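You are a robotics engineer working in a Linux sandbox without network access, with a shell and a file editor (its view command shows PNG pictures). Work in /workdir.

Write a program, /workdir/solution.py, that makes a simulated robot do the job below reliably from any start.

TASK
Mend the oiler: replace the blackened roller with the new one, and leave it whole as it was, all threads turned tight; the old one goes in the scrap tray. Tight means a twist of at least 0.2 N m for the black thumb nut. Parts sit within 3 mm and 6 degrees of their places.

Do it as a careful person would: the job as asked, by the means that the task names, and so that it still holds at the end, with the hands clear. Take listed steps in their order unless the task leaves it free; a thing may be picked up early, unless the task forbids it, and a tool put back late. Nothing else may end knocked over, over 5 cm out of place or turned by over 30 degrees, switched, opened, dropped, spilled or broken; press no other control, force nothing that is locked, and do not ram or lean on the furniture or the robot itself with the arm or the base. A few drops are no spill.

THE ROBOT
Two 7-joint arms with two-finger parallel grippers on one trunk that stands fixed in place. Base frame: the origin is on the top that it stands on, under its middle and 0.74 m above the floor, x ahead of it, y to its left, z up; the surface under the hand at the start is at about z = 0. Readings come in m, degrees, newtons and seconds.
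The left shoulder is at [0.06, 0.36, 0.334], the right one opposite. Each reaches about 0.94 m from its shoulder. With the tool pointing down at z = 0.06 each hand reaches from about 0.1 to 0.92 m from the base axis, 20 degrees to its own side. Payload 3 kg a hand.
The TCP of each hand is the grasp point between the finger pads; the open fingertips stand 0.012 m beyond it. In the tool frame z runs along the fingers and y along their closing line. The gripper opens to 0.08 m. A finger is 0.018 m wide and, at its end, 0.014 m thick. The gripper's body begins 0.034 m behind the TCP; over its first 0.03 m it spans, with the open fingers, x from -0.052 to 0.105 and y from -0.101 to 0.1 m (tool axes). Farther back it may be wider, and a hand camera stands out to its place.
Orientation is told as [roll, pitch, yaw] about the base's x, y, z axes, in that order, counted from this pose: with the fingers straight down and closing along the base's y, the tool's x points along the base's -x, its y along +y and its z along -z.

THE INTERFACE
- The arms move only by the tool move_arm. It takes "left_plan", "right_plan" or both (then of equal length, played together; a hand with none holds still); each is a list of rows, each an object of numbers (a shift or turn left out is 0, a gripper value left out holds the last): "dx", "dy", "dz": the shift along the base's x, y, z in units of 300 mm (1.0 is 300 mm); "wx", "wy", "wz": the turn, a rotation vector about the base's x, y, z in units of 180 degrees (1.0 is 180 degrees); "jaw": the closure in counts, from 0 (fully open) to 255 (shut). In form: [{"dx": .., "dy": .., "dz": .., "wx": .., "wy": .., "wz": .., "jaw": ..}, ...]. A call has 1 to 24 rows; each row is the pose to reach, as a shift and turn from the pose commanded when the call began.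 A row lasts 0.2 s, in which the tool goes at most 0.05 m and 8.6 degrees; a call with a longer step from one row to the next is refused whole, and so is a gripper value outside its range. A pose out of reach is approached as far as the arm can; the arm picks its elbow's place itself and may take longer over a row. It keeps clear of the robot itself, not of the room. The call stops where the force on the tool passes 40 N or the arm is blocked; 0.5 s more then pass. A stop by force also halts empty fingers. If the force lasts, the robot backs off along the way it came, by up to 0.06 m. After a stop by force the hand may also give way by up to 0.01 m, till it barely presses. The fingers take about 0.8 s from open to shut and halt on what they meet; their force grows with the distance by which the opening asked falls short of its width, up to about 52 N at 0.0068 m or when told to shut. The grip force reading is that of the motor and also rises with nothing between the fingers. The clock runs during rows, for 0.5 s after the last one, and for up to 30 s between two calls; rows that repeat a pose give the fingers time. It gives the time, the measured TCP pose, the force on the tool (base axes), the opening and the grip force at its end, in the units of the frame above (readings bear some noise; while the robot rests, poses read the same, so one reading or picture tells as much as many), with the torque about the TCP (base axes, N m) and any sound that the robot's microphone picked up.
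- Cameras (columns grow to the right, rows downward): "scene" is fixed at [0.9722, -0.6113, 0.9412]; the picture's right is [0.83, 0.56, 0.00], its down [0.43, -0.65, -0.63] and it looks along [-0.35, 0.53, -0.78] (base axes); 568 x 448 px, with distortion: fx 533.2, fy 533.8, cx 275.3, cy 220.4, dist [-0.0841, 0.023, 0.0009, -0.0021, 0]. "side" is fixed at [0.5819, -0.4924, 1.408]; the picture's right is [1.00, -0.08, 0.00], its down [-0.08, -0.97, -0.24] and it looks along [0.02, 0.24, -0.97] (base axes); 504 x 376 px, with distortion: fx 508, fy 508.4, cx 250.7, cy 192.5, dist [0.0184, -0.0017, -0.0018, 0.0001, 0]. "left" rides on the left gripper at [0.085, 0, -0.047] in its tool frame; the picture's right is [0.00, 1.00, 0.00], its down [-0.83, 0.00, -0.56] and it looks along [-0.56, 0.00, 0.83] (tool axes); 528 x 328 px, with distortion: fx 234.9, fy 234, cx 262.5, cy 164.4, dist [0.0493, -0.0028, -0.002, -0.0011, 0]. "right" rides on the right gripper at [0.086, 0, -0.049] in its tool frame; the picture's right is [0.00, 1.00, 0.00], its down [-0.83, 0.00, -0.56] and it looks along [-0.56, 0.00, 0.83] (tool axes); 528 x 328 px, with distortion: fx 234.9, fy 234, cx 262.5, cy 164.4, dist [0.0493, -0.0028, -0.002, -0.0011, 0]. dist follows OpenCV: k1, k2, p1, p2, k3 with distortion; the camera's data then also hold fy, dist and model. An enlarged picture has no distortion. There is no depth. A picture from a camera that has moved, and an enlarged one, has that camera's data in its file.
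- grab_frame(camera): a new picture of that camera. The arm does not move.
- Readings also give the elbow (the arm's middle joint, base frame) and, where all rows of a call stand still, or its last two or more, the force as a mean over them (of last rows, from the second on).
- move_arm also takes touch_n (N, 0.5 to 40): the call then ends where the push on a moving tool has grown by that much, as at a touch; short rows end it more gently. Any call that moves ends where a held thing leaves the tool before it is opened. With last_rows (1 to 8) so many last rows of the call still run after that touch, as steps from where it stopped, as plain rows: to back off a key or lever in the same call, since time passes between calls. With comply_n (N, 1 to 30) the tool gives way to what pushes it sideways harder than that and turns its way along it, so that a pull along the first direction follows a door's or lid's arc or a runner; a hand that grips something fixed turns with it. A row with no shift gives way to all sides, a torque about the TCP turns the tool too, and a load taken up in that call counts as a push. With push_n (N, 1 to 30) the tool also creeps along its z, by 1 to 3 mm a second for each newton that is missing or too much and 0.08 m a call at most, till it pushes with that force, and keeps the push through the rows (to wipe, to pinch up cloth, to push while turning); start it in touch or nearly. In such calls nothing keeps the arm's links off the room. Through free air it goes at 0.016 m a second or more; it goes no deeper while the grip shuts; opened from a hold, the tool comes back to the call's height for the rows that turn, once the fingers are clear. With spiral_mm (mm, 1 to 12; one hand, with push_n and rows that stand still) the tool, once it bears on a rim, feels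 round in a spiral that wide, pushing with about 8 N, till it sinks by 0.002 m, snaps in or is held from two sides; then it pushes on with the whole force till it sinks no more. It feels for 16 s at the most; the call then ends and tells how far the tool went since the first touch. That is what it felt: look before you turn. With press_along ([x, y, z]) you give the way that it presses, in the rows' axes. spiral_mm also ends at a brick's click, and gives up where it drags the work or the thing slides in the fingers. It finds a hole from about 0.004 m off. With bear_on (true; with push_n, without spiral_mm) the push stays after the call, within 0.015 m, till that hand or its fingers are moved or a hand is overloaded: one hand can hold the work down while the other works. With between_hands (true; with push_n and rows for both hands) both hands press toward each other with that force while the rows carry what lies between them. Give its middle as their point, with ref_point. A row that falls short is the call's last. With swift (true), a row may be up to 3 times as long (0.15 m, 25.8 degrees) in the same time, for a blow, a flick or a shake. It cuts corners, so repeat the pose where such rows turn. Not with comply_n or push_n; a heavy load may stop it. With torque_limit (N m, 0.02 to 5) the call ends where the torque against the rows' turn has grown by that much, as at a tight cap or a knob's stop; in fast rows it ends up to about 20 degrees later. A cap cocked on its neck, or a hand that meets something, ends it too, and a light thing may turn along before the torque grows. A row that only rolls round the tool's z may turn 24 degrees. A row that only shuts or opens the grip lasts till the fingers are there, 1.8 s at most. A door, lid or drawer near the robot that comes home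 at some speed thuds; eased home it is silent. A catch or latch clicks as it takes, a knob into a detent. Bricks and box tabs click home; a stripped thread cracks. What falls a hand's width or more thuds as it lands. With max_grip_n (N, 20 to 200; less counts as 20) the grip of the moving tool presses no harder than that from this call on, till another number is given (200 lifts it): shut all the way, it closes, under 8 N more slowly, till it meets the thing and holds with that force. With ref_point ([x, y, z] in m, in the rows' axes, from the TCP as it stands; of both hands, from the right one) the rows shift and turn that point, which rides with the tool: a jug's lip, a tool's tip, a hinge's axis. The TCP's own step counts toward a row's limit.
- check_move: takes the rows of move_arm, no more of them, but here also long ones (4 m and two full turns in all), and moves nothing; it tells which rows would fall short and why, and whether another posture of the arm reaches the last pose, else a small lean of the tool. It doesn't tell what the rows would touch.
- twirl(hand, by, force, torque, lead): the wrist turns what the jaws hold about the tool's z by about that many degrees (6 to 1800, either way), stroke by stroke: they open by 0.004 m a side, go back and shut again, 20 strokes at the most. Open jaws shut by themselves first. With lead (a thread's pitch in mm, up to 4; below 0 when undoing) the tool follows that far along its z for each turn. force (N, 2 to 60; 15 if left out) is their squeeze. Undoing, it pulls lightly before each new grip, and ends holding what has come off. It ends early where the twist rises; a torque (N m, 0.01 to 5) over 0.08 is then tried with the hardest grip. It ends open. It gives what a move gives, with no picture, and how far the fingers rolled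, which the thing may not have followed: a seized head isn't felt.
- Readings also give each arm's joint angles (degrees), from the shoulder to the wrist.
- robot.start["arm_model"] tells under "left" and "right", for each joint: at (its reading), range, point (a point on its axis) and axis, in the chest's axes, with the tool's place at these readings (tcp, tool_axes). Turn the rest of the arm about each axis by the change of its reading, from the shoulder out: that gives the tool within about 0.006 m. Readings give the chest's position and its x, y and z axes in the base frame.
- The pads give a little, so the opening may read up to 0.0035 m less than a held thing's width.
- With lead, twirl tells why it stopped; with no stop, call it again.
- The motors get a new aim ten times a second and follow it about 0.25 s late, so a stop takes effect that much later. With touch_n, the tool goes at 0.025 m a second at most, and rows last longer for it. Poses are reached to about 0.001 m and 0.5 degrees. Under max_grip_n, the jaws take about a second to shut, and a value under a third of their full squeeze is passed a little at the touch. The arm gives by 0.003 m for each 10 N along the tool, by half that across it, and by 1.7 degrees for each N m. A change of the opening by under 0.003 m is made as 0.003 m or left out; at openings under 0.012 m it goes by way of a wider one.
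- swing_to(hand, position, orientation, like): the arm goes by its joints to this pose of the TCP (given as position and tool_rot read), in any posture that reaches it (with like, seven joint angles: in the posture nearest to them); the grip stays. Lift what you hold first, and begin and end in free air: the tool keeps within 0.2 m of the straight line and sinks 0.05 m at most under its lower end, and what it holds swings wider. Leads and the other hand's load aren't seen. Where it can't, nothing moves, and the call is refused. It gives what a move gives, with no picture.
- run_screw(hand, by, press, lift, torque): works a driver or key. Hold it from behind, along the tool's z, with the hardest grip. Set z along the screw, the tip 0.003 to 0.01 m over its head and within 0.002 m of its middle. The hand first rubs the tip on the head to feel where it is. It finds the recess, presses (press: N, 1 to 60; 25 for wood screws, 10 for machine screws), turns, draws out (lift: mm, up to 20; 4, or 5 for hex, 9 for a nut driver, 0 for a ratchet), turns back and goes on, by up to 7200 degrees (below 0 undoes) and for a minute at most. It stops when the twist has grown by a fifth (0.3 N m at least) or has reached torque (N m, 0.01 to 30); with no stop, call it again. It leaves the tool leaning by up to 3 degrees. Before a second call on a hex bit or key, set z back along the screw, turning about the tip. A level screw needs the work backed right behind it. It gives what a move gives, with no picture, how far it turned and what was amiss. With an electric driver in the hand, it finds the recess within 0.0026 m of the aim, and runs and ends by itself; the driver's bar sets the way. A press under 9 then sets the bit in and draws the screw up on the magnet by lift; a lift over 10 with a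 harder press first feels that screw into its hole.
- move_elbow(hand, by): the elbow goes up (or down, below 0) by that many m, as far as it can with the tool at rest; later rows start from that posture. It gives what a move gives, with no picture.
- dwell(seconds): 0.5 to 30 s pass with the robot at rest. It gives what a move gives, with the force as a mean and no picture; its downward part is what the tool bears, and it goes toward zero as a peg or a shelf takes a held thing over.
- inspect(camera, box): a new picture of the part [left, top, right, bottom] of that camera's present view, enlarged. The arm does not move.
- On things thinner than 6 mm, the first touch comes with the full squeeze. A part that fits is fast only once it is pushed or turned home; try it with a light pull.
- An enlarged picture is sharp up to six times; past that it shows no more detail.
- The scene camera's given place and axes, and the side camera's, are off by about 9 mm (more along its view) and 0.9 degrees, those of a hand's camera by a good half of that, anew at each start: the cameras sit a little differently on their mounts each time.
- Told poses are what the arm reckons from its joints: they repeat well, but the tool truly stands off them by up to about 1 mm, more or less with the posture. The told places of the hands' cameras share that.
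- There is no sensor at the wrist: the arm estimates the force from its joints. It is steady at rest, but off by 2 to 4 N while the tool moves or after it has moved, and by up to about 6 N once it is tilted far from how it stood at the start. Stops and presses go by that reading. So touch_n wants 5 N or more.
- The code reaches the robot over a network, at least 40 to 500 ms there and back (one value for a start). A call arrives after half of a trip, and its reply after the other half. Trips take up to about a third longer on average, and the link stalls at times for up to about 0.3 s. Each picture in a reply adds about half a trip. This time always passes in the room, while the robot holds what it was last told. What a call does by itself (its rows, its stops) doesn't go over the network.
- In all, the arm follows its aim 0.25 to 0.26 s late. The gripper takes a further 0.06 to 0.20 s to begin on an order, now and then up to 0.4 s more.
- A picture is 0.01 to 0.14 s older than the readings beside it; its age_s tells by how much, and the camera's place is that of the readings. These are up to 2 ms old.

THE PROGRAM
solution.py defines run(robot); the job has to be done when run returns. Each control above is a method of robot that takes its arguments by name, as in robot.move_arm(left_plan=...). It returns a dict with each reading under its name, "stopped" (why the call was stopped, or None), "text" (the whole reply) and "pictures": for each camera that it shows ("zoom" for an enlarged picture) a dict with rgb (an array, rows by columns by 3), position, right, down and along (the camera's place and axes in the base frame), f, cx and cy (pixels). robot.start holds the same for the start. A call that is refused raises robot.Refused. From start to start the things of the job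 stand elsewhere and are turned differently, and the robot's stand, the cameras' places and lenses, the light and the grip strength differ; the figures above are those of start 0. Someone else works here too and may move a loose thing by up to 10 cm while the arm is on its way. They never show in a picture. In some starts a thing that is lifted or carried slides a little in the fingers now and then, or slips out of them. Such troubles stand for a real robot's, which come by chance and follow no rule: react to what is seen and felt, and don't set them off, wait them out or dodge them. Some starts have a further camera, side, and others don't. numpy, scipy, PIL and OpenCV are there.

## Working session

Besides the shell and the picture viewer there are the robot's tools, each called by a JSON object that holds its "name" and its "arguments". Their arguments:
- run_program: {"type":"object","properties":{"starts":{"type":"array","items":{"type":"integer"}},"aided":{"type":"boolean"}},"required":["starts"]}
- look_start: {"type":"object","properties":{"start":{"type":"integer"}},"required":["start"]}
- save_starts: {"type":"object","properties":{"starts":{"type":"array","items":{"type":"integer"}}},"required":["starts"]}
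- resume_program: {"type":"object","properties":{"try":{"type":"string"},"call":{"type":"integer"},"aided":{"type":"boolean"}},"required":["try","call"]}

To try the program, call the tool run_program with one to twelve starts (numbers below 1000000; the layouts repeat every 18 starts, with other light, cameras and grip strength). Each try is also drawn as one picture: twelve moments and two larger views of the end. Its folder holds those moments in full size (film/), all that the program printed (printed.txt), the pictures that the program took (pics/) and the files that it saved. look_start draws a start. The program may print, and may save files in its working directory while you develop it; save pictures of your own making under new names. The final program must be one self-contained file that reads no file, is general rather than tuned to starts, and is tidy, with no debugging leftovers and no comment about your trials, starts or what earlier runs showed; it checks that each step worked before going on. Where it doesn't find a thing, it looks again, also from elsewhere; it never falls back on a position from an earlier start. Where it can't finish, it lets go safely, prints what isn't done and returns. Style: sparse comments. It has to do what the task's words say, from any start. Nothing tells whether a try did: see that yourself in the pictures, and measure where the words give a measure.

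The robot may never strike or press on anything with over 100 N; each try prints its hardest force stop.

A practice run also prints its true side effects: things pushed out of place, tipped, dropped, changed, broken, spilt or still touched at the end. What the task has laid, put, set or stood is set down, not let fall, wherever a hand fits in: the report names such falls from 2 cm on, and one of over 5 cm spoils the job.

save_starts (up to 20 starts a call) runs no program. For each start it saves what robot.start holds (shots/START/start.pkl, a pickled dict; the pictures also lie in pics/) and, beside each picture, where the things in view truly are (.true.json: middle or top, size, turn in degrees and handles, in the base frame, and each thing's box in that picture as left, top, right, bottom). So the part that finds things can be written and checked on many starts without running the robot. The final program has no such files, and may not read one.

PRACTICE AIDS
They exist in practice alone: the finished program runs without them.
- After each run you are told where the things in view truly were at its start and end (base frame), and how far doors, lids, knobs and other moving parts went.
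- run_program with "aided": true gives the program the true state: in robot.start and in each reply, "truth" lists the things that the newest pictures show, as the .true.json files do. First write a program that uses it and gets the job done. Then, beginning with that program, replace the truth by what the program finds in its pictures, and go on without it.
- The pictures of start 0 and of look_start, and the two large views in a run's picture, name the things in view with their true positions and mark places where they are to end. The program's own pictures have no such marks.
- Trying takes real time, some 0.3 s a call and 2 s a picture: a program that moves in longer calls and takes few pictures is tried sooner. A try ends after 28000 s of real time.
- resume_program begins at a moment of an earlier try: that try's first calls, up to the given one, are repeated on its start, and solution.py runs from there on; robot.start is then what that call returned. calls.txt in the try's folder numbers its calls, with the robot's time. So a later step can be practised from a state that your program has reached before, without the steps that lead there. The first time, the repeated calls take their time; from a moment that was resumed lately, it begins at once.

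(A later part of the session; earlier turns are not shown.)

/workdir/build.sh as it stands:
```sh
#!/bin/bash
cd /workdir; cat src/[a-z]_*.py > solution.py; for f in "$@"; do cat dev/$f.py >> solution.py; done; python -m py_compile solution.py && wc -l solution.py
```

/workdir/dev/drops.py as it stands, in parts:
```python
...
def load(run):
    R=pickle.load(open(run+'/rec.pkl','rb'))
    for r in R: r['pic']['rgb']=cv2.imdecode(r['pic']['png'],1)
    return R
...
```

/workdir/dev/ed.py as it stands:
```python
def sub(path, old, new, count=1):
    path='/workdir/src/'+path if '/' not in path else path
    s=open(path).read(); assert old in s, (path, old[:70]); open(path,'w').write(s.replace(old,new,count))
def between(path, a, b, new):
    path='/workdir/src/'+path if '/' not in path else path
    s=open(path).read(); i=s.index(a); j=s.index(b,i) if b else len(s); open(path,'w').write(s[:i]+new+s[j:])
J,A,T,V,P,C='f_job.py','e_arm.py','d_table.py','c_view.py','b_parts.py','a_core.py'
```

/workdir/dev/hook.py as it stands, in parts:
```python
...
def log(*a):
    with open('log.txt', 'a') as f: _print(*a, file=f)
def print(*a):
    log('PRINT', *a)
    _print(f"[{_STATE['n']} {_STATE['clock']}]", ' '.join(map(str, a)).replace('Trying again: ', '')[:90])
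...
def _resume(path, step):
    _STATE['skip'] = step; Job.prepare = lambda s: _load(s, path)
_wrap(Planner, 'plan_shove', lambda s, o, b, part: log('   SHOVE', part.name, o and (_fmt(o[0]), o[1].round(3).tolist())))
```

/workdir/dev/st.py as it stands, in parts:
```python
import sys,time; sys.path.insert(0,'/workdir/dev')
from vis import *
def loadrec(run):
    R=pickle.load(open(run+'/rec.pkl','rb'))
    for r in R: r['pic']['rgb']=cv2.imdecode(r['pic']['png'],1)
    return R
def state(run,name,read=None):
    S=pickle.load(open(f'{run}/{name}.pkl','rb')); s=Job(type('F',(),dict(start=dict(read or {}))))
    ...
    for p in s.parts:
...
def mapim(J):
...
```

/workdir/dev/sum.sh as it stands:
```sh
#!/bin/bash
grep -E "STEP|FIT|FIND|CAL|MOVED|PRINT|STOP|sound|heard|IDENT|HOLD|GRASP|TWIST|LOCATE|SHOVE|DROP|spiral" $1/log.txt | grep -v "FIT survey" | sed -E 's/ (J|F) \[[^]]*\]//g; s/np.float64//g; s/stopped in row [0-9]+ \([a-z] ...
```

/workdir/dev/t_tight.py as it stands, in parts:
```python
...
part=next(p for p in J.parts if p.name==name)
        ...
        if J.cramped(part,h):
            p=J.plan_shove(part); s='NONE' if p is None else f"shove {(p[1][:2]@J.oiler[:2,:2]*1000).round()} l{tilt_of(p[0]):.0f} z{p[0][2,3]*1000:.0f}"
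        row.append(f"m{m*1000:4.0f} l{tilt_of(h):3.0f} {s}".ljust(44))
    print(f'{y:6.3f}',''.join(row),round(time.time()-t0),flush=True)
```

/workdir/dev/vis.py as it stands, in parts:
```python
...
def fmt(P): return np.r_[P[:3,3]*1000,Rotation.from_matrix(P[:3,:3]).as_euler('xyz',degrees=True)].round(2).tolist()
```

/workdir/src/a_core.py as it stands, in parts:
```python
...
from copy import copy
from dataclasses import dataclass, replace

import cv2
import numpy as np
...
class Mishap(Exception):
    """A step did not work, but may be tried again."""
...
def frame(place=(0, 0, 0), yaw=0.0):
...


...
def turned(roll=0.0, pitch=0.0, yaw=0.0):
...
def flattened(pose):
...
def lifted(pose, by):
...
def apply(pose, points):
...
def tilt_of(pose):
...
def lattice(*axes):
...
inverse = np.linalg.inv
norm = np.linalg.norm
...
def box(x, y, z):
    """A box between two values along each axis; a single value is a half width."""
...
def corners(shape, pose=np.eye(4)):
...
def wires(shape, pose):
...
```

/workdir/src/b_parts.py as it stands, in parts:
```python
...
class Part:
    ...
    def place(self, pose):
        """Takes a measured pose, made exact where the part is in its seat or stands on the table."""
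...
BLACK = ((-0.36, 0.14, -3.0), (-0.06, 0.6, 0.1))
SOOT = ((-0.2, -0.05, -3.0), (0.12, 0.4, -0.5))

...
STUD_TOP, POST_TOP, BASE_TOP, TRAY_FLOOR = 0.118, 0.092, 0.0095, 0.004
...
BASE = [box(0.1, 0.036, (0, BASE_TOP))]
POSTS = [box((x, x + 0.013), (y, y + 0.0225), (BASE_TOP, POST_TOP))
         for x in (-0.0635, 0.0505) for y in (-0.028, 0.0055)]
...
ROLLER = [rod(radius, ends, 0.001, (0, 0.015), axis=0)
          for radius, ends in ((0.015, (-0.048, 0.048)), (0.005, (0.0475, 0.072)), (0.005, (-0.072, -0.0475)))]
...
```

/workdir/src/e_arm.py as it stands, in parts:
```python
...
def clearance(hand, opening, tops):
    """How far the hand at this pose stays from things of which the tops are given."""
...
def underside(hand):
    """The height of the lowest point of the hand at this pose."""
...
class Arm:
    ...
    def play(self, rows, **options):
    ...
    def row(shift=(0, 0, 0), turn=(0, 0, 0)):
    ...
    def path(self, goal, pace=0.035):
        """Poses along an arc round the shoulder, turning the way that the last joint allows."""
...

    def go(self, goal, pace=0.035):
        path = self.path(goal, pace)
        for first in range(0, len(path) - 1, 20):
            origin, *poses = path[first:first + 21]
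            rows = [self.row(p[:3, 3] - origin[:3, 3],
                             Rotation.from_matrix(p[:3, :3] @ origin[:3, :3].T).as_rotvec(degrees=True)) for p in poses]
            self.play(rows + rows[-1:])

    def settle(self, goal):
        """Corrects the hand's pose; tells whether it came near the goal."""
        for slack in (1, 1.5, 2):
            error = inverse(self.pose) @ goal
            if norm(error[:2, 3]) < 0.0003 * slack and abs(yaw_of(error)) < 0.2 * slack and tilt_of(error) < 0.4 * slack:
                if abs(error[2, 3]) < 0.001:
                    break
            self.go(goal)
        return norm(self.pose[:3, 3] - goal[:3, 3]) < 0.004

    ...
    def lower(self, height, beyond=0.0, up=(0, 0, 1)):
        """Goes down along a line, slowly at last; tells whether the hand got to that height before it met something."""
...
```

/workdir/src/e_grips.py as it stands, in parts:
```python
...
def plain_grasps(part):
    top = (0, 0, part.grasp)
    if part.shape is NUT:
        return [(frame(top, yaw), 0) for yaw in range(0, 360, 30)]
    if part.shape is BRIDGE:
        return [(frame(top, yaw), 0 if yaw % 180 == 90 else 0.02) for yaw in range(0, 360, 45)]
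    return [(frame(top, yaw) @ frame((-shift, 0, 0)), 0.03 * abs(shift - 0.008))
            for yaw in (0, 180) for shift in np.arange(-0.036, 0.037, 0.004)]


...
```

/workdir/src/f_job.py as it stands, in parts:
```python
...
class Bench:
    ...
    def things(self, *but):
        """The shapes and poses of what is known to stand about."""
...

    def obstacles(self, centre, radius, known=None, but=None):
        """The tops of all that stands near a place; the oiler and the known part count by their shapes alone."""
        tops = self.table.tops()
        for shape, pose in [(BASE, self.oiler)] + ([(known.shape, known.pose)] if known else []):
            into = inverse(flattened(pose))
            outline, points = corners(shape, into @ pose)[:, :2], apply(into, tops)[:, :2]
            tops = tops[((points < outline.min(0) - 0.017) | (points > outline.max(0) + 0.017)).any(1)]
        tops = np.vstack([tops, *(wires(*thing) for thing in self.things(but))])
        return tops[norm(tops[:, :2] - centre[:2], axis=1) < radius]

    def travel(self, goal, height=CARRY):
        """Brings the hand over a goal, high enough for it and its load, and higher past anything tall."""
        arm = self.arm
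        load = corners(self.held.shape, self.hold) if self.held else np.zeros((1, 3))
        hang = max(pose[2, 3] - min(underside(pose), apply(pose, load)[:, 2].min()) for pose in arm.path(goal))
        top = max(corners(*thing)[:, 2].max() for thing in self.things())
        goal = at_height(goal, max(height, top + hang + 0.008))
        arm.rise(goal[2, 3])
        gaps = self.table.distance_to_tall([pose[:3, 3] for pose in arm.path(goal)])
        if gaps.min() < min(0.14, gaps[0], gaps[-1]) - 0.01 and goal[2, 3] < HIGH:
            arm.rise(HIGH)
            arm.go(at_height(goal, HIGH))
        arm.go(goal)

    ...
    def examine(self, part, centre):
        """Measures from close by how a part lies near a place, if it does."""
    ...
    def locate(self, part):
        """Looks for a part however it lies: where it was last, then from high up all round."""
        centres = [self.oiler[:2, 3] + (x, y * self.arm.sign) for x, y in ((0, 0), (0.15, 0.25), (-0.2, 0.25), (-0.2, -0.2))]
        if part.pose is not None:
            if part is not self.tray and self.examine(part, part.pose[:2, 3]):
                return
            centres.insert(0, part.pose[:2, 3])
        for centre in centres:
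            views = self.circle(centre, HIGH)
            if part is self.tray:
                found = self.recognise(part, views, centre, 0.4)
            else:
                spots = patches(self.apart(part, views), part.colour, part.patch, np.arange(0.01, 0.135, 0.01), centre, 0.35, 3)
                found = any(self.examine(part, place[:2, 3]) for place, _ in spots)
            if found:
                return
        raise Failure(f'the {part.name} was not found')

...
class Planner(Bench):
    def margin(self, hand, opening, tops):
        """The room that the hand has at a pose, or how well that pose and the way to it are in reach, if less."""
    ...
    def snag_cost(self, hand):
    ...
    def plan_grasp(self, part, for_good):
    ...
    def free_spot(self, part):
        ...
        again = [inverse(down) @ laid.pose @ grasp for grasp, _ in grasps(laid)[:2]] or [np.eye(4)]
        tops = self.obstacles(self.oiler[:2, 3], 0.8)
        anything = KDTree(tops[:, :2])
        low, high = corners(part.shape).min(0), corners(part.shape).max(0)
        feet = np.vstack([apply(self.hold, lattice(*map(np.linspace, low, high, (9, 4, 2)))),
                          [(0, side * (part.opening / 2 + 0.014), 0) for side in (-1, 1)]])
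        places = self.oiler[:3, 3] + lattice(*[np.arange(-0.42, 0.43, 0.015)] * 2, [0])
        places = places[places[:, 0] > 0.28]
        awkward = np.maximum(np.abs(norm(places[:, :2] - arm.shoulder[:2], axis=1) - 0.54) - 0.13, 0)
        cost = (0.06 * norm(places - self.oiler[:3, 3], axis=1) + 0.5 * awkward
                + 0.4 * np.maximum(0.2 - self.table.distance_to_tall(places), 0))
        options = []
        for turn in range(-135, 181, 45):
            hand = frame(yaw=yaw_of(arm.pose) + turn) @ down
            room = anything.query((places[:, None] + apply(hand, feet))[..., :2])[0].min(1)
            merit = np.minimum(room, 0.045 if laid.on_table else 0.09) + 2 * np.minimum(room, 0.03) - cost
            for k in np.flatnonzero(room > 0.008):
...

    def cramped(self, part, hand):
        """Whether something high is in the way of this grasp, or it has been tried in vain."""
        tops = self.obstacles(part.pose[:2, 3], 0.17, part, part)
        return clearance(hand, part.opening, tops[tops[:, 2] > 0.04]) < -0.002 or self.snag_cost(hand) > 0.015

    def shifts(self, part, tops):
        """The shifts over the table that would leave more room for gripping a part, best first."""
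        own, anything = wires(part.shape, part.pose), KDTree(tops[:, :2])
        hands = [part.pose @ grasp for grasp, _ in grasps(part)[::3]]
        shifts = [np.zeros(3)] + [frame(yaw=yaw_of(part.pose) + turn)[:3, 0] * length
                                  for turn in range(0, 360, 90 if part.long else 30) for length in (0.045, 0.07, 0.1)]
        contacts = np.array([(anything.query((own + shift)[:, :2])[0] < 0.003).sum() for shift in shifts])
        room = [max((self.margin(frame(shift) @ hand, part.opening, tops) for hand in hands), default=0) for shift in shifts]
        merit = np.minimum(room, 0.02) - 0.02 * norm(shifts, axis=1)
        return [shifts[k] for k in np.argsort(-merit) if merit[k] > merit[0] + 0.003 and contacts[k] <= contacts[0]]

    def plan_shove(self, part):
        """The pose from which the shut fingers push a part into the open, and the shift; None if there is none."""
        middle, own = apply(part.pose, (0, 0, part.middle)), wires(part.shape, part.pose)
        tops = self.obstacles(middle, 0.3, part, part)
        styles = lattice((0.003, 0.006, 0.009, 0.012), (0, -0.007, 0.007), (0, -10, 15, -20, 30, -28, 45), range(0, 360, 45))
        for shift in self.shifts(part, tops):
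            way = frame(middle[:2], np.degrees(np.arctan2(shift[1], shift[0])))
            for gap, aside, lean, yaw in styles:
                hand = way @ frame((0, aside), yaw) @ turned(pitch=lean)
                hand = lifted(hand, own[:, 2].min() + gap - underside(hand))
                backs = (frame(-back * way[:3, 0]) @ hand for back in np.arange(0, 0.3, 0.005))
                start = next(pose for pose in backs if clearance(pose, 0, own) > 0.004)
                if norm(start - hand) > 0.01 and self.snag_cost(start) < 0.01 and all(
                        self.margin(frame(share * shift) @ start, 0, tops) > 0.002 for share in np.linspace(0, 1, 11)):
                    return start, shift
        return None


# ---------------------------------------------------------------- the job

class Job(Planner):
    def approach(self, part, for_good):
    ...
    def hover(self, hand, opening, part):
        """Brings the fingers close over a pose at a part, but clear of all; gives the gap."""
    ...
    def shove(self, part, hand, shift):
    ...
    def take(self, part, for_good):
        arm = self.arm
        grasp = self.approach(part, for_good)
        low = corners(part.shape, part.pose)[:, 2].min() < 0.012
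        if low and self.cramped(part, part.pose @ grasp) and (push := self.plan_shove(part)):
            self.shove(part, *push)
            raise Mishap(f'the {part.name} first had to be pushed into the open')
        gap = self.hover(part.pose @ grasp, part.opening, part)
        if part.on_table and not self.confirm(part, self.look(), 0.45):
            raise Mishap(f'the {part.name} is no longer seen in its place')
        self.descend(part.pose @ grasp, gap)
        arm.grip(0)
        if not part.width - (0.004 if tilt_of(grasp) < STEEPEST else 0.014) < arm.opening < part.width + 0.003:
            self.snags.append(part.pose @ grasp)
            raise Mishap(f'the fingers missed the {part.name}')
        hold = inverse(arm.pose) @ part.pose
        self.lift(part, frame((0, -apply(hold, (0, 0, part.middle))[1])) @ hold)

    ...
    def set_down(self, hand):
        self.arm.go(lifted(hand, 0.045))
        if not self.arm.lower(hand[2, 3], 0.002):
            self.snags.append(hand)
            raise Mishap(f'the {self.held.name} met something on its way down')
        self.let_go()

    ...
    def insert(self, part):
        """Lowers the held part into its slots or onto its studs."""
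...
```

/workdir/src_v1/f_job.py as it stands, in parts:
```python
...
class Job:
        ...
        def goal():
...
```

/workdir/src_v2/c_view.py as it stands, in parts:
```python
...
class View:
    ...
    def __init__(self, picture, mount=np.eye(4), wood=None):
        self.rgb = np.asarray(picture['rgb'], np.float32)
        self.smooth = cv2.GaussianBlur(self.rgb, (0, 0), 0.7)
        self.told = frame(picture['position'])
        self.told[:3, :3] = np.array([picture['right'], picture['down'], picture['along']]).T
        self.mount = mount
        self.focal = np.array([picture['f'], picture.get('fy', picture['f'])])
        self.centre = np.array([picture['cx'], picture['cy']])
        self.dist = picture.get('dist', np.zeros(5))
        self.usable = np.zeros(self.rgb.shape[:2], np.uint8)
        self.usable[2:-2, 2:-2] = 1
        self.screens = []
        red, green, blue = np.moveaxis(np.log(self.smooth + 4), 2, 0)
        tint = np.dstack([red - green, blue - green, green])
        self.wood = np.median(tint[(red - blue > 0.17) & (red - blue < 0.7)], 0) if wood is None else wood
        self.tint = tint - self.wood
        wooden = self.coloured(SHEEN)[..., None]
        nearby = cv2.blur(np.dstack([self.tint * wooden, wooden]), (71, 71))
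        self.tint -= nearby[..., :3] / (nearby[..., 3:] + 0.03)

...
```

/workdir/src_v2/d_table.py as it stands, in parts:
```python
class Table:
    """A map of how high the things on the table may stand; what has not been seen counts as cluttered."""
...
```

```bash
cd /workdir; python - <<'E'
import sys; sys.path.insert(0,'dev')
from ed import *
sub(V,"self.tint -= nearby[..., :3] / (nearby[..., 3:] + 0.03)","self.tint -= np.maximum(nearby[..., :3] / (nearby[..., 3:] + 0.03), -0.25)")
sub(P,"(0.12, 0.4, -0.5))","(0.12, 0.4, -0.4))")
E
for s in 81 79; do echo == $s; dev/sum.sh runs/021_start$s 150 | grep -vE "^   (FIT|HOLD|FIND)|STEP|LOCATE|insert>lower" | sed -E 's/Tz.*STOP/STOP/; s/put_in>pick>take>//' | head -44; done
```

```text
== 81
   CAL [499.9, -144.9, 0.0, 0.0, 0.0, 179.9] [1.9, -3.9, -5.2, -0.0, 0.1, 0.1] 0.72
   GRASP bridge [0.0, 0.0, 32.0, 0.0, 0.0, -90.0] hand [499.9, -144.9, 124.0, 0.0, 0.0, 89.9]
DROPPED bridge [11.5, 70.1, 21.6, 0.1, -0.2, -0.8]
PRINT Trying again: injected
   IDENT bridge 0.75 [487.9, -217.4, 1.2, -0.0, 0.1, 1.5] tilt 0 err [-0.0, 0.6, 1.2] -0.5 true [0.488, -0.218, 0.023] 0
   GRASP wick bar [8.0, -0.0, 14.0, 0.0, 0.0, 180.0] hand [491.9, -144.9, 89.0, 0.0, 0.0, -0.1]
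   GRASP yellow roller [8.0, -0.0, 18.0, 0.0, 0.0, 180.0] hand [491.9, -144.9, 63.0, 0.0, 0.0, -0.1]
132 313.9 take_off>park>set_down>lower [0.4697, -0.3396, 0.018] [-0.3, -0.2, 0.1] STOP  touch
   GRASP blackened roller [12.0, -0.0, 18.0, 0.0, 0.0, 180.0] hand [487.9, -144.9, 33.0, 0.0, 0.0, -0.1]
   GRASP new roller [24.0, -0.0, 18.0, 0.0, 0.0, 180.0] hand [557.1, -48.4, 18.0, 0.0, 0.0, -37.5]
   GRASP new roller [24.0, -0.0, 18.0, 0.0, 0.0, 180.0] hand [555.9, -48.5, 18.0, 0.0, 0.0, -36.8]
   GRASP new roller [12.0, -0.0, 18.0, 0.0, 0.0, 180.0] hand [752.5, -353.4, 18.0, 0.0, 0.0, 7.9]
   GRASP new roller [12.0, -0.0, 18.0, 0.0, 0.0, 180.0] hand [752.4, -353.1, 18.0, 0.0, 0.0, 7.8]
   GRASP yellow roller [8.0, -0.0, 18.0, 0.0, 0.0, 180.0] hand [470.7, -339.7, 18.0, 0.0, 0.0, -0.1]
   GRASP yellow roller [8.0, -0.0, 18.0, 0.0, 0.0, 180.0] hand [470.0, -339.5, 18.0, 0.0, 0.0, -0.1]
DROPPED yellow roller [17.5, -63.8, 61.2, 0.1, -0.0, 173.6]
PRINT Trying again: injected
   IDENT yellow roller 0.78 [483.5, -77.0, 0.9, -15.7, -0.9, 172.6] tilt 16 err [-0.2, -0.0, 0.4] -0.4 true [0.483, -0.081, 0.015] 1
   GRASP yellow roller [8.0, -0.0, 18.0, 0.0, 0.0, 180.0] hand [490.9, -82.1, 18.0, 0.0, 0.0, 172.6]
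   GRASP yellow roller [8.0, -0.0, 18.0, 0.0, 0.0, 180.0] hand [490.6, -82.2, 18.0, 0.0, 0.0, 172.8]
229 491.0 descend>lower [0.4893, -0.0823, 0.0224] [0.0, -0.1, 172.7] STOP  touch
230 492.4 descend>lower [0.4893, -0.0822, 0.0224] [0.0, -0.1, 172.7] STOP  touch
PRINT Trying again: the fingers did not get all the way down
   IDENT yellow roller 0.78 [482.7, -82.7, 0.6, 6.3, -0.6, 172.5] tilt 6 err [-0.1, 0.1, 0.5] -0.5 true [0.483, -0.081, 0.015] 1
   GRASP yellow roller [20.0, -0.0, 18.0, 0.0, 0.0, 180.0] hand [502.7, -83.7, 18.0, 0.0, 0.0, 172.5]
   GRASP yellow roller [20.0, -0.0, 18.0, 0.0, 0.0, 180.0] hand [502.3, -83.6, 18.0, 0.0, 0.0, 172.6]
   SHOVE yellow roller ([572.6, -85.7, 27.6, 0.0, 45.0, 37.6], [-0.045, 0.006, 0.0])
PRINT Trying again: the yellow roller first had to be pushed into the open
   IDENT yellow roller 0.77 [448.5, -79.6, 0.6, 5.9, 0.1, 173.5] tilt 6 err [0.3, 0.1, 0.5] -0.5 true [0.449, -0.078, 0.015] 0
   GRASP yellow roller [-40.0, 0.0, 18.0, 0.0, 0.0, 180.0] hand [408.9, -73.5, 18.0, 0.0, 0.0, 173.5]
   GRASP yellow roller [-40.0, -0.0, 18.0, 0.0, 0.0, 180.0] hand [408.8, -73.9, 18.0, 0.0, 0.0, 173.5]
274 592.0 descend>lower [0.4087, -0.0739, 0.0225] [0.1, 0.0, 173.4] STOP  touch
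275 593.3 descend>lower [0.4087, -0.0738, 0.0225] [0.1, 0.0, 173.4] STOP  touch
PRINT Trying again: the fingers did not get all the way down
   IDENT yellow roller 0.77 [448.1, -83.6, 1.6, -22.0, 0.5, -6.3] tilt 22 err [-0.2, -0.3, 0.4] -0.3 true [0.449, -0.078, 0.015] 0
   GRASP yellow roller [-40.0, 0.0, 18.0, 0.0, 0.0, 0.0] hand [408.9, -73.6, 18.0, 0.0, 0.0, -6.3]
   GRASP yellow roller [-40.0, 0.0, 18.0, 0.0, 0.0, -0.0] hand [408.8, -73.3, 18.0, 0.0, 0.0, -6.9]
295 629.2 descend>lower [0.4086, -0.0738, 0.0223] [-0.2, 0.0, -6.6] STOP  touch
296 630.5 descend>lower [0.4086, -0.0738, 0.0223] [-0.2, 0.1, -6.6] STOP  touch
PRINT Trying again: the fingers did not get all the way down
   IDENT yellow roller 0.77 [449.1, -75.2, 0.7, -11.1, -0.5, 173.7] tilt 11 err [0.1, 0.0, 0.4] -0.3 true [0.449, -0.078, 0.015] 0
   GRASP yellow roller [40.0, 0.0, 18.0, 0.0, 0.0, 0.0] hand [488.5, -82.5, 18.0, 0.0, 0.0, -6.3]
   GRASP yellow roller [40.0, -0.0, 18.0, 0.0, 0.0, 0.0] hand [488.9, -82.7, 18.0, 0.0, 0.0, -6.5]
319 673.8 descend>lower [0.4882, -0.082, 0.0226] [-0.2, -0.1, -6.9] STOP  touch
== 79
   CAL [600.4, -144.8, 0.0, 0.0, 0.0, -0.2] [-0.6, -4.0, 6.0, -0.2, 0.2, -0.0] 0.74
51 127.3 take_off>park>set_down>lower [0.5555, -0.3095, 0.0177] [0.0, 0.0, 157.4] STOP  touch
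52 128.6 take_off>park>set_down>lower [0.5555, -0.3095, 0.0177] [0.0, -0.1, 157.4] STOP  touch
   GRASP bridge [0.0, 0.0, 32.0, 0.0, 0.0, 90.0] hand [600.4, -144.8, 124.0, 0.0, 0.0, 89.8]
94 235.5 take_off>park>set_down>lower [0.7356, -0.3247, 0.0323] [0.0, -0.7, 134.9] STOP  touch
   GRASP wick bar [8.0, -0.0, 14.0, 0.0, 0.0, 180.0] hand [608.4, -144.9, 89.0, 0.0, 0.0, 179.8]
   GRASP yellow roller [8.0, -0.0, 18.0, 0.0, 0.0, 180.0] hand [608.4, -144.9, 63.0, 0.0, 0.0, 179.8]
121 287.2 take_off>park>set_down>lower [0.5406, -0.3692, 0.0187] [-0.2, -1.2, 134.6] STOP  touch
   GRASP blackened roller [12.0, -0.0, 18.0, 0.0, 0.0, 180.0] hand [612.4, -144.9, 33.0, 0.0, 0.0, 179.8]
135 320.2 throw_out>park>set_down>lower [0.2851, 0.1256, 0.0179] [0.3, 0.1, 44.8] STOP  touch
   GRASP blackened roller [20.0, 0.0, 18.0, -0.0, 20.0, -0.0] hand [280.2, 120.5, 18.0, 0.0, 20.0, -135.0]
   GRASP blackened roller [20.0, 0.0, 18.0, 0.0, 20.0, -0.0] hand [280.2, 120.5, 18.0, 0.0, 20.0, -135.1]
   GRASP new roller [-24.0, 0.0, 18.0, 0.0, 0.0, 0.0] hand [657.4, -245.5, 18.0, 0.0, 0.0, 35.0]
   GRASP new roller [-24.0, 0.0, 18.0, 0.0, 0.0, 0.0] hand [657.7, -244.5, 18.0, 0.0, 0.0, 34.5]
   GRASP new roller [-12.0, 0.0, 18.0, 0.0, 0.0, 0.0] hand [623.2, -334.2, 18.0, 0.0, 0.0, -55.7]
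   GRASP new roller [-12.0, 0.0, 18.0, 0.0, 0.0, 0.0] hand [623.3, -334.0, 18.0, 0.0, 0.0, -55.6]
DROPPED new roller [9.1, 68.2, 36.0, 0.0, 0.0, 169.9]
PRINT Trying again: injected
   IDENT new roller 0.8 [610.2, -81.3, 1.4, 19.9, -0.7, 169.2] tilt 20 err [-1.3, 0.2, 0.4] -0.8 true [0.61, -0.076, 0.015] 1
   GRASP new roller [12.0, -0.0, 18.0, 0.0, 0.0, 180.0] hand [599.3, -74.0, 18.0, 0.0, 0.0, -10.8]
   GRASP new roller [12.0, -0.0, 18.0, 0.0, 0.0, 180.0] hand [599.4, -74.4, 18.0, 0.0, 0.0, -11.0]
214 466.6 descend>lower [0.5991, -0.0741, 0.0222] [-0.2, -0.3, -11.1] STOP  touch
215 468.1 descend>lower [0.5991, -0.074, 0.0222] [-0.2, -0.3, -11.1] STOP  touch
PRINT Trying again: the fingers did not get all the way down
   IDENT new roller 0.8 [611.5, -75.3, 0.6, -4.5, -0.4, 169.2] tilt 5 err [-1.4, 0.2, 0.5] -0.8 true [0.61, -0.076, 0.015] 1
   GRASP new roller [-12.0, 0.0, 18.0, 0.0, 0.0, 0.0] hand [623.0, -78.7, 18.0, 0.0, 0.0, 169.2]
   GRASP new roller [-12.0, 0.0, 18.0, 0.0, 0.0, 0.0] hand [622.5, -78.6, 18.0, 0.0, 0.0, 169.2]
234 503.2 descend>lower [0.6231, -0.0778, 0.0221] [0.1, 0.1, 169.2] STOP  touch
235 504.7 descend>lower [0.623, -0.0777, 0.0221] [0.1, 0.1, 169.2] STOP  touch
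PRINT Trying again: the fingers did not get all the way down
   IDENT new roller 0.8 [611.7, -74.4, 1.0, -7.6, -0.6, 169.3] tilt 8 err [-1.5, -0.0, 0.9] -0.7 true [0.61, -0.076, 0.015] 1
   GRASP new roller [20.0, -0.0, 18.0, 0.0, 5.0, 180.0] hand [591.7, -72.6, 18.0, 0.0, 5.0, -10.7]
   GRASP new roller [8.0, -0.0, 18.0, 0.0, 0.0, 180.0] hand [603.3, -75.0, 18.0, 0.0, 0.0, -11.0]
   SHOVE new roller None
255 551.6 descend>lower [0.6034, -0.0746, 0.0222] [-0.3, 0.1, -10.8] STOP  touch
256 553.0 descend>lower [0.6033, -0.0747, 0.0222] [-0.3, 0.1, -10.8] STOP  touch
PRINT Trying again: the fingers did not get all the way down
   IDENT new roller 0.8 [611.0, -77.1, 0.5, 2.7, -0.3, 169.3] tilt 3 err [-1.3, 0.2, 0.5] -0.7 true [0.61, -0.076, 0.015] 1
   GRASP new roller [20.0, -0.0, 18.0, 0.0, -5.0, 0.0] hand [591.5, -72.7, 18.0, 0.0, -5.0, 169.3]
   GRASP new roller [20.0, 0.0, 18.0, -0.0, -5.0, 0.0] hand [591.6, -72.9, 18.0, 0.0, -5.0, 169.4]
277 590.9 descend>lower [0.5919, -0.0731, 0.0223] [0.2, -5.3, 169.0] STOP  touch
284 605.8 put_in>park>set_down>lower [0.6303, -0.2643, 0.0211] [0.1, -4.7, 78.7] STOP  touch
285 607.0 put_in>park>set_down>lower [0.6304, -0.2643, 0.0211] [-0.1, -4.7, 78.6] STOP  touch
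   GRASP new roller [-12.0, 0.0, 18.0, 0.0, 0.0, 0.0] hand [624.7, -295.1, 18.0, 0.0, 0.0, 78.7]
```

```bash
cd /workdir; cat > /tmp/t1.py <<'E'
import sys; sys.path.insert(0,'/workdir/dev')
from st import *
R=pickle.load(open('runs/021_start80/rec.pkl','rb'))
for r in R:
    if r['n'] in (354,361,363,365,367,380,389): print(r['n'],r['read']['right_position'],r['read']['right_tool_rot'],r['read']['right_elbow'],r['read']['right_joint angles'])
import glob
E=[]
for f in sorted(glob.glob('runs/020*/rec.pkl')):
    R=pickle.load(open(f,'rb'))
    e=np.array([r['read'][r['hand']+'_elbow'] for r in R]); e[:,1]*=1 if R[0]['hand']=='left' else -1
    print(f[5:16],R[0]['hand'],e.min(0),e.max(0))
E
python /tmp/t1.py; for r in runs/020_start*; do echo $r $(grep -E "park>set_down>let_go>grip" $r/log.txt | sed -E 's/^[0-9]+ [0-9.]+ ([a-z_]+)>[^ ]* \[([^,]*), ([^,]*), [^]]*\].*/\1(\2,\3)/; s/take_off//' | cut -c1-24| tr '\n' ' '); done
```

```text
354 [0.3996, -0.2659, 0.2036] [-0.1, -45.4, 126.2] [0.12, -0.334, 0.654] [-50.9, -6.5, 49.3, 146.0, 39.8, 76.1, -152.6]
380 [0.3923, -0.2533, 0.2037] [0.5, -44.8, -53.3] [-0.1639, -0.1291, 0.2781] [-31.0, -98.6, 96.6, 162.6, 68.8, 62.1, 45.4]
389 [0.3915, -0.2536, 0.2005] [0.5, -44.8, -53.3] [-0.1651, -0.1301, 0.28] [-30.9, -97.9, 97.1, 162.7, 68.9, 61.4, 45.8]
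020_start64 right [0.0321 0.276  0.4599] [0.3491 0.492  0.66  ]
020_start65 right [-0.007   0.2549  0.4509] [0.365  0.4808 0.6602]
020_start66 right [0.068  0.1752 0.426 ] [0.3701 0.3701 0.659 ]
020_start67 right [0.113  0.2122 0.419 ] [0.3591 0.4271 0.656 ]
020_start68 left [0.012  0.146  0.4561] [0.343 0.439 0.66 ]
020_start69 right [0.07   0.117  0.4389] [0.364  0.424  0.6601]
020_start70 right [0.0258 0.2601 0.473 ] [0.3429 0.5029 0.66  ]
020_start71 right [-0.0031  0.098   0.4091] [0.3599 0.3871 0.66  ]
020_start72 right [-0.0011  0.2159  0.4461] [0.336 0.462 0.66 ]
020_start73 left [0.032  0.1019 0.4482] [0.3271 0.3659 0.6589]
020_start74 right [0.0241 0.261  0.4012] [0.3761 0.556  0.6601]
020_start75 left [-1.000e-04  2.570e-01  4.331e-01] [0.3709 0.391  0.6551]
runs/020_start64 (0.4698,-0.2952) (0.7254,-0.3104) (0.5746,0.0043) (0.5601,-0.3563) (0.4548,-0.0252)
runs/020_start65 (0.5851,-0.235) (0.6155,-0.325) (0.4506,-0.3409) (0.7944,-0.3107)
runs/020_start66 (0.5858,-0.2812) (0.4962,-0.2953) (0.5858,0.0046) (0.5404,-0.3697) (0.2859,0.1391) throw_out(0.4204,-0.2791
runs/020_start67 (0.6299,-0.265) (0.7057,-0.265) (0.4949,-0.2799) (0.6602,-0.3397) (0.2848,0.1403) throw_out(0.4806,-0.385) put_in(0.5108,-0.0393)
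runs/020_start68 (0.6286,0.0604) (0.6594,0.1513) (0.675,0.3601) (0.6151,-0.0143) (0.6591,0.5102) fasten(0.6444,0.2409) fasten(0.6447,0.2396)
runs/020_start69 (0.4954,-0.2942) (0.5704,-0.3086) (0.6155,0.0058) (0.7663,-0.2793) (0.4209,-0.2789) put_in(0.4668,-0.3687)
runs/020_start70 (0.47,-0.294) (0.5301,-0.3243) (0.7544,-0.3098) (0.3948,-0.3085) (0.3949,-0.024)
runs/020_start71 (0.5452,-0.2648) (0.4712,-0.3105) (0.4564,-0.0097) (0.6813,-0.3094) put_in(0.5764,-0.3254)
runs/020_start72 (0.4942,-0.295) (0.5988,-0.2801) (0.5841,0.0049) (0.4201,-0.2796) (0.5692,-0.3546) throw_out(0.4642,-0.3559 put_in(0.3885,-0.3851) put_in(0.5688,-0.355) put_in(0.3749,-0.3105) put_in(0.7042,-0.3394) put_in(0.6897,-0.3403) put_in(0.7042,-0.3397) put_in(0.4046,-0.3112)
runs/020_start73 (0.601,0.3096) (0.6763,0.294) (0.5113,0.294) (0.6305,0.0086) (0.7504,0.309)
runs/020_start74 (0.5005,-0.2808) (0.6657,-0.1611) (0.5761,0.0049) (0.4257,-0.2956)
runs/020_start75 (0.7218,0.2961) (0.5867,0.2657) (0.4514,0.2053) (0.6465,0.3095) (0.8112,0.3111) put_in(0.692,0.04)
```

```bash
cd /workdir; python - <<'E'
import sys; sys.path.insert(0,'dev')
from ed import *
sub(P,"POSTS = [box(","PLATE = lattice(np.arange(-0.096, 0.097, 0.008), np.arange(-0.032, 0.033, 0.008), [BASE_TOP])\nPOSTS = [box(")
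between(J,"    def obstacles(","    def travel(",'''    def surfaces(self, but=None):
        """Points on what is known to stand about."""
        return np.vstack([apply(self.oiler, PLATE), *(wires(*thing) for thing in self.things(but))])

    def obstacles(self, centre, radius, known=None, but=None):
        """The tops of all that stands near a place; the oiler and the known part count by their shapes alone."""
        tops = self.table.tops()
        for shape, pose in [(BASE, self.oiler)] + ([(known.shape, known.pose)] if known else []):
            into = inverse(flattened(pose))
            outline, points = corners(shape, into @ pose)[:, :2], apply(into, tops)[:, :2]
            tops = tops[((points < outline.min(0) - 0.017) | (points > outline.max(0) + 0.017)).any(1)]
        tops = np.vstack([tops, self.surfaces(but)])
        return tops[norm(tops[:, :2] - centre[:2], axis=1) < radius]

''')
between(J,"    def cramped(","    def shifts(",'''    def firm_obstacles(self, part):
        """What surely stands in the way round a part: the known things and whatever is tall."""
        tops = self.table.tops()
        tops = np.vstack([tops[tops[:, 2] == Table.TALL], self.surfaces(part)])
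        return tops[norm(tops[:, :2] - part.pose[:2, 3], axis=1) < 0.3]

    def cramped(self, part, hand):
        """Whether something is in the way of this grasp, or it has been tried in vain."""
        return clearance(hand, part.opening, self.firm_obstacles(part)) < -0.001 or self.snag_cost(hand) > 0.015

''')
between(J,"    def plan_shove(","\n\n# ---------------------------------------------------------------- the job",'''    def plan_shove(self, part, tops):
        """The pose from which the shut fingers push a part into the open, and the shift; None if there is none."""
        middle, own = apply(part.pose, (0, 0, part.middle)), wires(part.shape, part.pose)
        styles = lattice((0.003, 0.006, 0.009, 0.012), (0, -0.007, 0.007, -0.013, 0.013),
                         (0, -10, 15, -20, 30, -28, 45), range(0, 360, 45))
        for shift in self.shifts(part, tops):
            way = frame(middle[:2], np.degrees(np.arctan2(shift[1], shift[0])))
            for gap, aside, lean, yaw in styles:
                hand = way @ frame((0, aside), yaw) @ turned(pitch=lean)
                hand = lifted(hand, own[:, 2].min() + gap - underside(hand))
                backs = (frame(-back * way[:3, 0]) @ hand for back in np.arange(0, 0.3, 0.005))
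                start = next(pose for pose in backs if clearance(pose, 0, own) > 0.004)
                if norm(start - hand) > 0.01 and self.snag_cost(start) < 0.01 and all(
                        self.margin(frame(share * shift) @ start, 0, tops) > 0.002 for share in np.linspace(0, 1, 11)):
                    return start, shift
        return None
''')
sub(J,'''        low = corners(part.shape, part.pose)[:, 2].min() < 0.012
        if low and self.cramped(part, part.pose @ grasp) and (push := self.plan_shove(part)):
            self.shove(part, *push)
            raise Mishap(f'the {part.name} first had to be pushed into the open')
''','''        if corners(part.shape, part.pose)[:, 2].min() < 0.012 and self.cramped(part, part.pose @ grasp):
            for tops in (self.obstacles(part.pose[:2, 3], 0.3, part, part), self.firm_obstacles(part)):
                if push := self.plan_shove(part, tops):
                    self.shove(part, *push)
                    raise Mishap(f'the {part.name} first had to be pushed into the open')
''')
sub('e_grips.py','''    return [(frame(top, yaw) @ frame((-shift, 0, 0)), 0.03 * abs(shift - 0.008))
            for yaw in (0, 180) for shift in np.arange(-0.036, 0.037, 0.004)]''','''    lifts = (0, 0.006) if part.shape is ROLLER and part.on_table else [0]
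    return [(frame(top, yaw) @ frame((-shift, 0, lift)), 0.03 * abs(shift - 0.008) + lift)
            for yaw, shift, lift in lattice((0, 180), np.arange(-0.036, 0.037, 0.004), lifts)]''')
sub('/workdir/dev/hook.py',"lambda s, o, b, part: log('   SHOVE'","lambda s, o, b, part, tops: log('   SHOVE'")
sub('/workdir/dev/t_tight.py',"p=J.plan_shove(part);","p=J.plan_shove(part,J.obstacles(part.pose[:2,3],0.3,part,part)) or J.plan_shove(part,J.firm_obstacles(part));")
sub('/workdir/dev/t_tight.py',"l{tilt_of(h):3.0f} {s}","l{tilt_of(h):3.0f} z{h[2,3]*1000:.0f} {s}")
E
dev/sum.sh runs/021_start76 150 | grep -vE "^   (FIT|HOLD|FIND)|insert>lower" | sed -E 's/Tz.*STOP/STOP/; s/put_in>pick>take>//' | sed -n '/DROPPED wick/,$p' | head -14; ls runs/021_start76/*.pkl | tr '\n' ' ' | sed 's/runs.021_start76.//g'
```

```text
DROPPED wick bar [-11.3, -76.6, 144.3, -39.8, 0.0, -173.4]
100 278.1 take_off>pick>take>grip [0.5798, -0.2317, 0.1553] [39.5, -0.1, 6.4] Tz 0.16 op 0.0363 0.0  heard: thud
PRINT Trying again: injected
LOCATE wick bar call 104
   IDENT wick bar 0.82 [573.6, -197.6, -0.4, 0.9, 0.6, 4.0] tilt 1 err [-1.3, 0.3, -1.0] 0.0 true [0.575, -0.198, 0.008] 0
STEP 4 yellow roller take_off call 113
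   GRASP yellow roller [8.0, -0.0, 18.0, 0.0, 0.0, 180.0] hand [606.5, -145.2, 63.0, 0.0, 0.0, 179.9]
STEP 5 blackened roller throw_out call 128
   GRASP blackened roller [-12.0, 0.0, 18.0, 0.0, 0.0, 0.0] hand [586.5, -145.2, 33.0, 0.0, 0.0, -0.1]
   GRASP blackened roller [40.0, 0.0, 18.0, 0.0, 15.0, 0.0] hand [532.0, -369.9, 18.0, 0.0, 15.0, 0.0]
   GRASP blackened roller [40.0, -0.0, 18.0, -0.0, 15.0, -0.0] hand [530.8, -370.3, 18.0, -0.0, 15.0, 0.0]
160 426.0 throw_out>scrap>set_down>lower [0.8147, -0.0286, 0.0216] [0.0, 14.4, 179.5] STOP  touch
STEP 6 new roller put_in call 163
   GRASP new roller [16.0, -0.0, 18.0, 0.0, 0.0, 180.0] hand [573.7, -66.1, 18.0, 0.0, 0.0, -165.3]
rec.pkl state0.pkl state1.pkl state2.pkl state3.pkl state4.pkl state5.pkl state6.pkl state7.pkl state8.pkl stateF.pkl stateL104.pkl stateL216.pkl stateL237.pkl stateL258.pkl stateL280.pkl stateL301.pkl stateL323.pkl stateL344.pkl stateL366.pkl stateL389.pkl stateL412.pkl stateL438.pkl stateL459.pkl stateL481.pkl stateL503.pkl stateL524.pkl stateL545.pkl stateL569.pkl stateL590.pkl stateL613.pkl stateL636.pkl stateL661.pkl stateL683.pkl stateL704.pkl 
```

```bash
cd /workdir; cat > /tmp/t1.py <<'E'
import sys; sys.path.insert(0,'/workdir/dev')
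from st import *
run='runs/021_start76'; R=loadrec(run); J=state(run,'state8',R[-1]['read']); part=J.wick
print(fmt(inverse(J.oiler)@part.pose))
t0=time.time(); g=J.plan_grasp(part,True); h=part.pose@g; print(fmt(g),J.cramped(part,h),time.time()-t0)
for tops in (J.obstacles(part.pose[:2, 3], 0.3, part, part), J.firm_obstacles(part)):
    print([ (s[:2]*1000).round().tolist() for s in J.shifts(part,tops)])
    p=J.plan_shove(part,tops); print(p and (fmt(p[0]),p[1]),time.time()-t0)
im=mapim(J); c=len(im)//2; cv2.imwrite('/tmp/a.png',cv2.resize(im[c-110:c+110,c-110:c+110,::-1],None,fx=3,fy=3,interpolation=0))
E
python /tmp/t1.py
```

```text
[-24.79, -52.49, 0.0, 0.0, 0.0, -175.87]
[40.0, 0.0, 17.1, 0.0, 25.0, 0.0] True 0.4926178455352783
[[-70.0, -5.0], [-100.0, -7.0], [-45.0, -3.0]]
None 12.587650775909424
[[-100.0, -7.0], [-70.0, -5.0], [-45.0, -3.0]]
([659.34, -204.62, 24.29, 0.0, -28.0, 94.04], array([-0.09975116, -0.00705019, -0.        ])) 16.86200785636902
```

View /tmp/a.png

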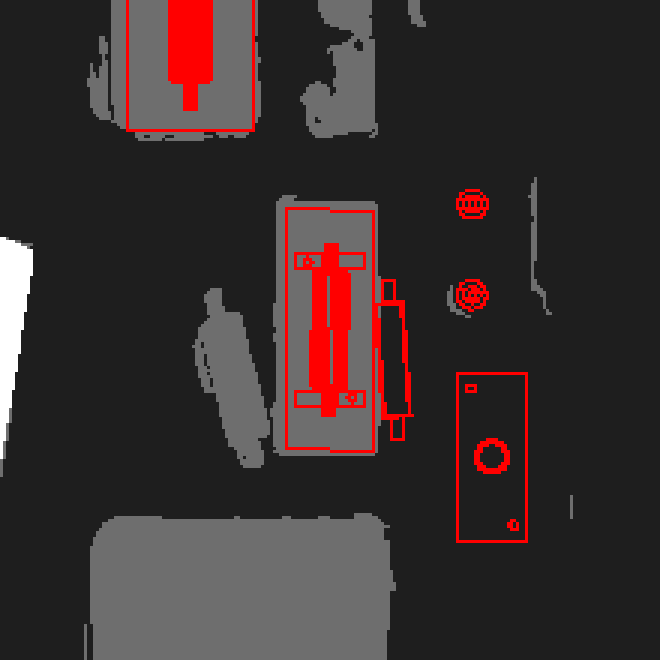

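```bash
cd /workdir; python - <<'E'
import sys; sys.path.insert(0,'dev')
from ed import *
between(J,"    def plan_shove(","\n\n# ---------------------------------------------------------------- the job",'''    def plan_shove(self, part):
        """The pose from which the shut fingers push a part into the open, and the shift; None if there is none."""
        middle, own = apply(part.pose, (0, 0, part.middle)), wires(part.shape, part.pose)
        anything = self.obstacles(middle, 0.3, part, part)
        styles = lattice((0.003, 0.006, 0.009, 0.012), (0, -0.007, 0.007, -0.013, 0.013),
                         (0, -10, 15, -20, 30, -28, 45), range(0, 360, 45))
        for tops, shift in product((anything, self.firm_obstacles(part)), self.shifts(part, anything)):
            way = frame(middle[:2], np.degrees(np.arctan2(shift[1], shift[0])))
            for gap, aside, lean, yaw in styles:
                hand = way @ frame((0, aside), yaw) @ turned(pitch=lean)
                hand = lifted(hand, own[:, 2].min() + gap - underside(hand))
                backs = (frame(-back * way[:3, 0]) @ hand for back in np.arange(0, 0.3, 0.005))
                start = next(pose for pose in backs if clearance(pose, 0, own) > 0.004)
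                if norm(start - hand) > 0.01 and self.snag_cost(start) < 0.01 and all(
                        self.margin(frame(share * shift) @ start, 0, tops) > 0.002 for share in np.linspace(0, 1, 11)):
                    return start, shift
        return None
''')
between(J,"        if corners(part.shape, part.pose)[:, 2].min() < 0.012 and self.cramped","        gap = self.hover(part.pose @ grasp",'''        low = corners(part.shape, part.pose)[:, 2].min() < 0.012
        if low and self.cramped(part, part.pose @ grasp) and (push := self.plan_shove(part)):
            self.shove(part, *push)
            raise Mishap(f'the {part.name} first had to be pushed into the open')
''')
sub(C,"from dataclasses import dataclass, replace\n","from dataclasses import dataclass, replace\nfrom itertools import product\n")
sub('/workdir/dev/hook.py',"lambda s, o, b, part, tops: log('   SHOVE'","lambda s, o, b, part: log('   SHOVE'")
sub('/workdir/dev/t_tight.py',"p=J.plan_shove(part,J.obstacles(part.pose[:2,3],0.3,part,part)) or J.plan_shove(part,J.firm_obstacles(part));","p=J.plan_shove(part);")
# arm falls short
between(A,"    def go(self","    def settle(",'''    def follow(self, path):
        for first in range(0, len(path) - 1, 20):
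            origin, *poses = path[first:first + 21]
            rows = [self.row(p[:3, 3] - origin[:3, 3],
                             Rotation.from_matrix(p[:3, :3] @ origin[:3, :3].T).as_rotvec(degrees=True)) for p in poses]
            self.play(rows + rows[-1:])
            if not self.near(poses[-1], 0.008):
                return False
        return True

    def near(self, goal, within):
        return norm(self.pose[:3, 3] - goal[:3, 3]) < within

    def go(self, goal, pace=0.035):
        """Moves to a pose; where the arm falls short of it, it tries once more with the elbow raised."""
        if not self.follow(self.path(goal, pace)):
            with suppress(self.robot.Refused):
                self.reading = self.robot.move_elbow(hand=self.side, by=0.3)
            self.follow(self.path(goal, pace))

''')
sub(A,"return norm(self.pose[:3, 3] - goal[:3, 3]) < 0.004","return self.near(goal, 0.004)")
sub(J,'''        if not self.arm.lower(hand[2, 3], 0.002):
            self.snags.append(hand)''','''        if not (self.arm.near(lifted(hand, 0.045), 0.008) and self.arm.lower(hand[2, 3], 0.002)):
            self.snags.append(hand)''')
sub(J,"met something on its way down')","could not be set down there')")
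sub(J,"awkward = np.maximum(np.abs(norm(places[:, :2] - arm.shoulder[:2], axis=1) - 0.54) - 0.13, 0)","""upright = laid.on_table and tilt_of(down) < 15
        awkward = np.maximum(np.abs(norm(places[:, :2] - arm.shoulder[:2], axis=1) - 0.54) - (0.13 if upright else 0.04), 0)""")
sub(J,"found = any(self.examine(part, place[:2, 3]) for place, _ in spots)","found = any(self.examine(part, place[:2, 3]) for place, _ in spots if place[0, 3] > 0.2)")
E
cat > dev/r80.py <<'E'
_resume('/workdir/runs/021_start80/stateL359.pkl', 8)
Job.tighten = lambda s, nut: True
E
./build.sh hook r80; grep -n "^359\|^360" runs/021_start80/calls.txt | cut -c1-120
```

```text
1519 solution.py
359:359 831.9 s move_arm
360:360 833.5 s move_arm
```

{"name": "resume_program", "arguments": {"try": "runs/021_start80", "call": 359, "aided": true}}

```text
start 80: the program ran to its end; ended at 1199 s after 272 calls; force stops 0; side effects: none; picture: runs/022_start80/film.png
truly, at the start (base frame, m): new roller middle [0.581, -0.211, 0.015], turned -11.0 degrees; yellow upper roller middle [0.55, -0.145, 0.06], turned 0.0 degrees; oiler bridge middle [0.55, -0.145, 0.115], turned 0.0 degrees; black thumb nut middle [0.493, -0.163, 0.107], turned 0.0 degrees; black thumb nut middle [0.607, -0.127, 0.107], turned 0.0 degrees; blackened roller middle [0.55, -0.145, 0.03], turned 0.0 degrees; scrap tray top [0.815, -0.03, 0.004], turned 0.0 degrees; oiler leaflet middle [0.465, 0.169, 0.133], turned 0.0 degrees; wooden roller rest middle [0.79, -0.16, 0.016], turned 0.0 degrees
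truly, at the end (base frame, m): new roller middle [0.55, -0.145, 0.03], turned 180.0 degrees; yellow upper roller middle [0.55, -0.145, 0.06], turned 0.0 degrees; red wick bar middle [0.393, -0.256, 0.066], turned 126.0 degrees; oiler bridge middle [0.573, -0.068, 0.023], turned 7.0 degrees; black thumb nut middle [0.549, -0.316, 0.007], turned -138.0 degrees; black thumb nut middle [0.474, -0.309, 0.007], turned -132.0 degrees; blackened roller middle [0.804, -0.029, 0.019], turned 180.0 degrees; scrap tray top [0.815, -0.03, 0.004], turned 0.0 degrees; grey parts tray middle [0.285, -0.075, 0.008], turned 0.0 degrees; oiler leaflet middle [0.465, 0.169, 0.133], turned 0.0 degrees; wooden roller rest middle [0.79, -0.16, 0.016], turned 0.0 degrees
[26 887.4] the wick bar could not be set down there
[36 899.1] the wick bar could not be set down there
[46 910.7] the wick bar could not be set down there
[56 922.4] the wick bar could not be set down there
[66 934.4] the wick bar could not be set down there
[76 946.5] the wick bar could not be set down there
[86 958.5] the wick bar could not be set down there
[96 970.7] the wick bar could not be set down there
[106 982.8] the wick bar could not be set down there
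[116 994.8] the wick bar could not be set down there
[126 1006.8] the wick bar could not be set down there
[136 1018.8] the wick bar could not be set down there
[146 1031.0] the wick bar could not be set down there
[156 1043.4] the wick bar could not be set down there
[166 1055.8] the wick bar could not be set down there
[176 1068.3] the wick bar could not be set down there
[186 1081.5] the wick bar could not be set down there
[196 1094.7] the wick bar could not be set down there
[206 1107.8] the wick bar could not be set down there
[216 1120.8] the wick bar could not be set down there
[226 1134.0] the wick bar could not be set down there
[236 1147.4] the wick bar could not be set down there
[246 1160.8] the wick bar could not be set down there
[256 1174.2] the wick bar could not be set down there
[256 1174.2] Stopped, as too many tries with the wick bar. Not done: put in the wick bar, put in the br
end 272 1198.4
```

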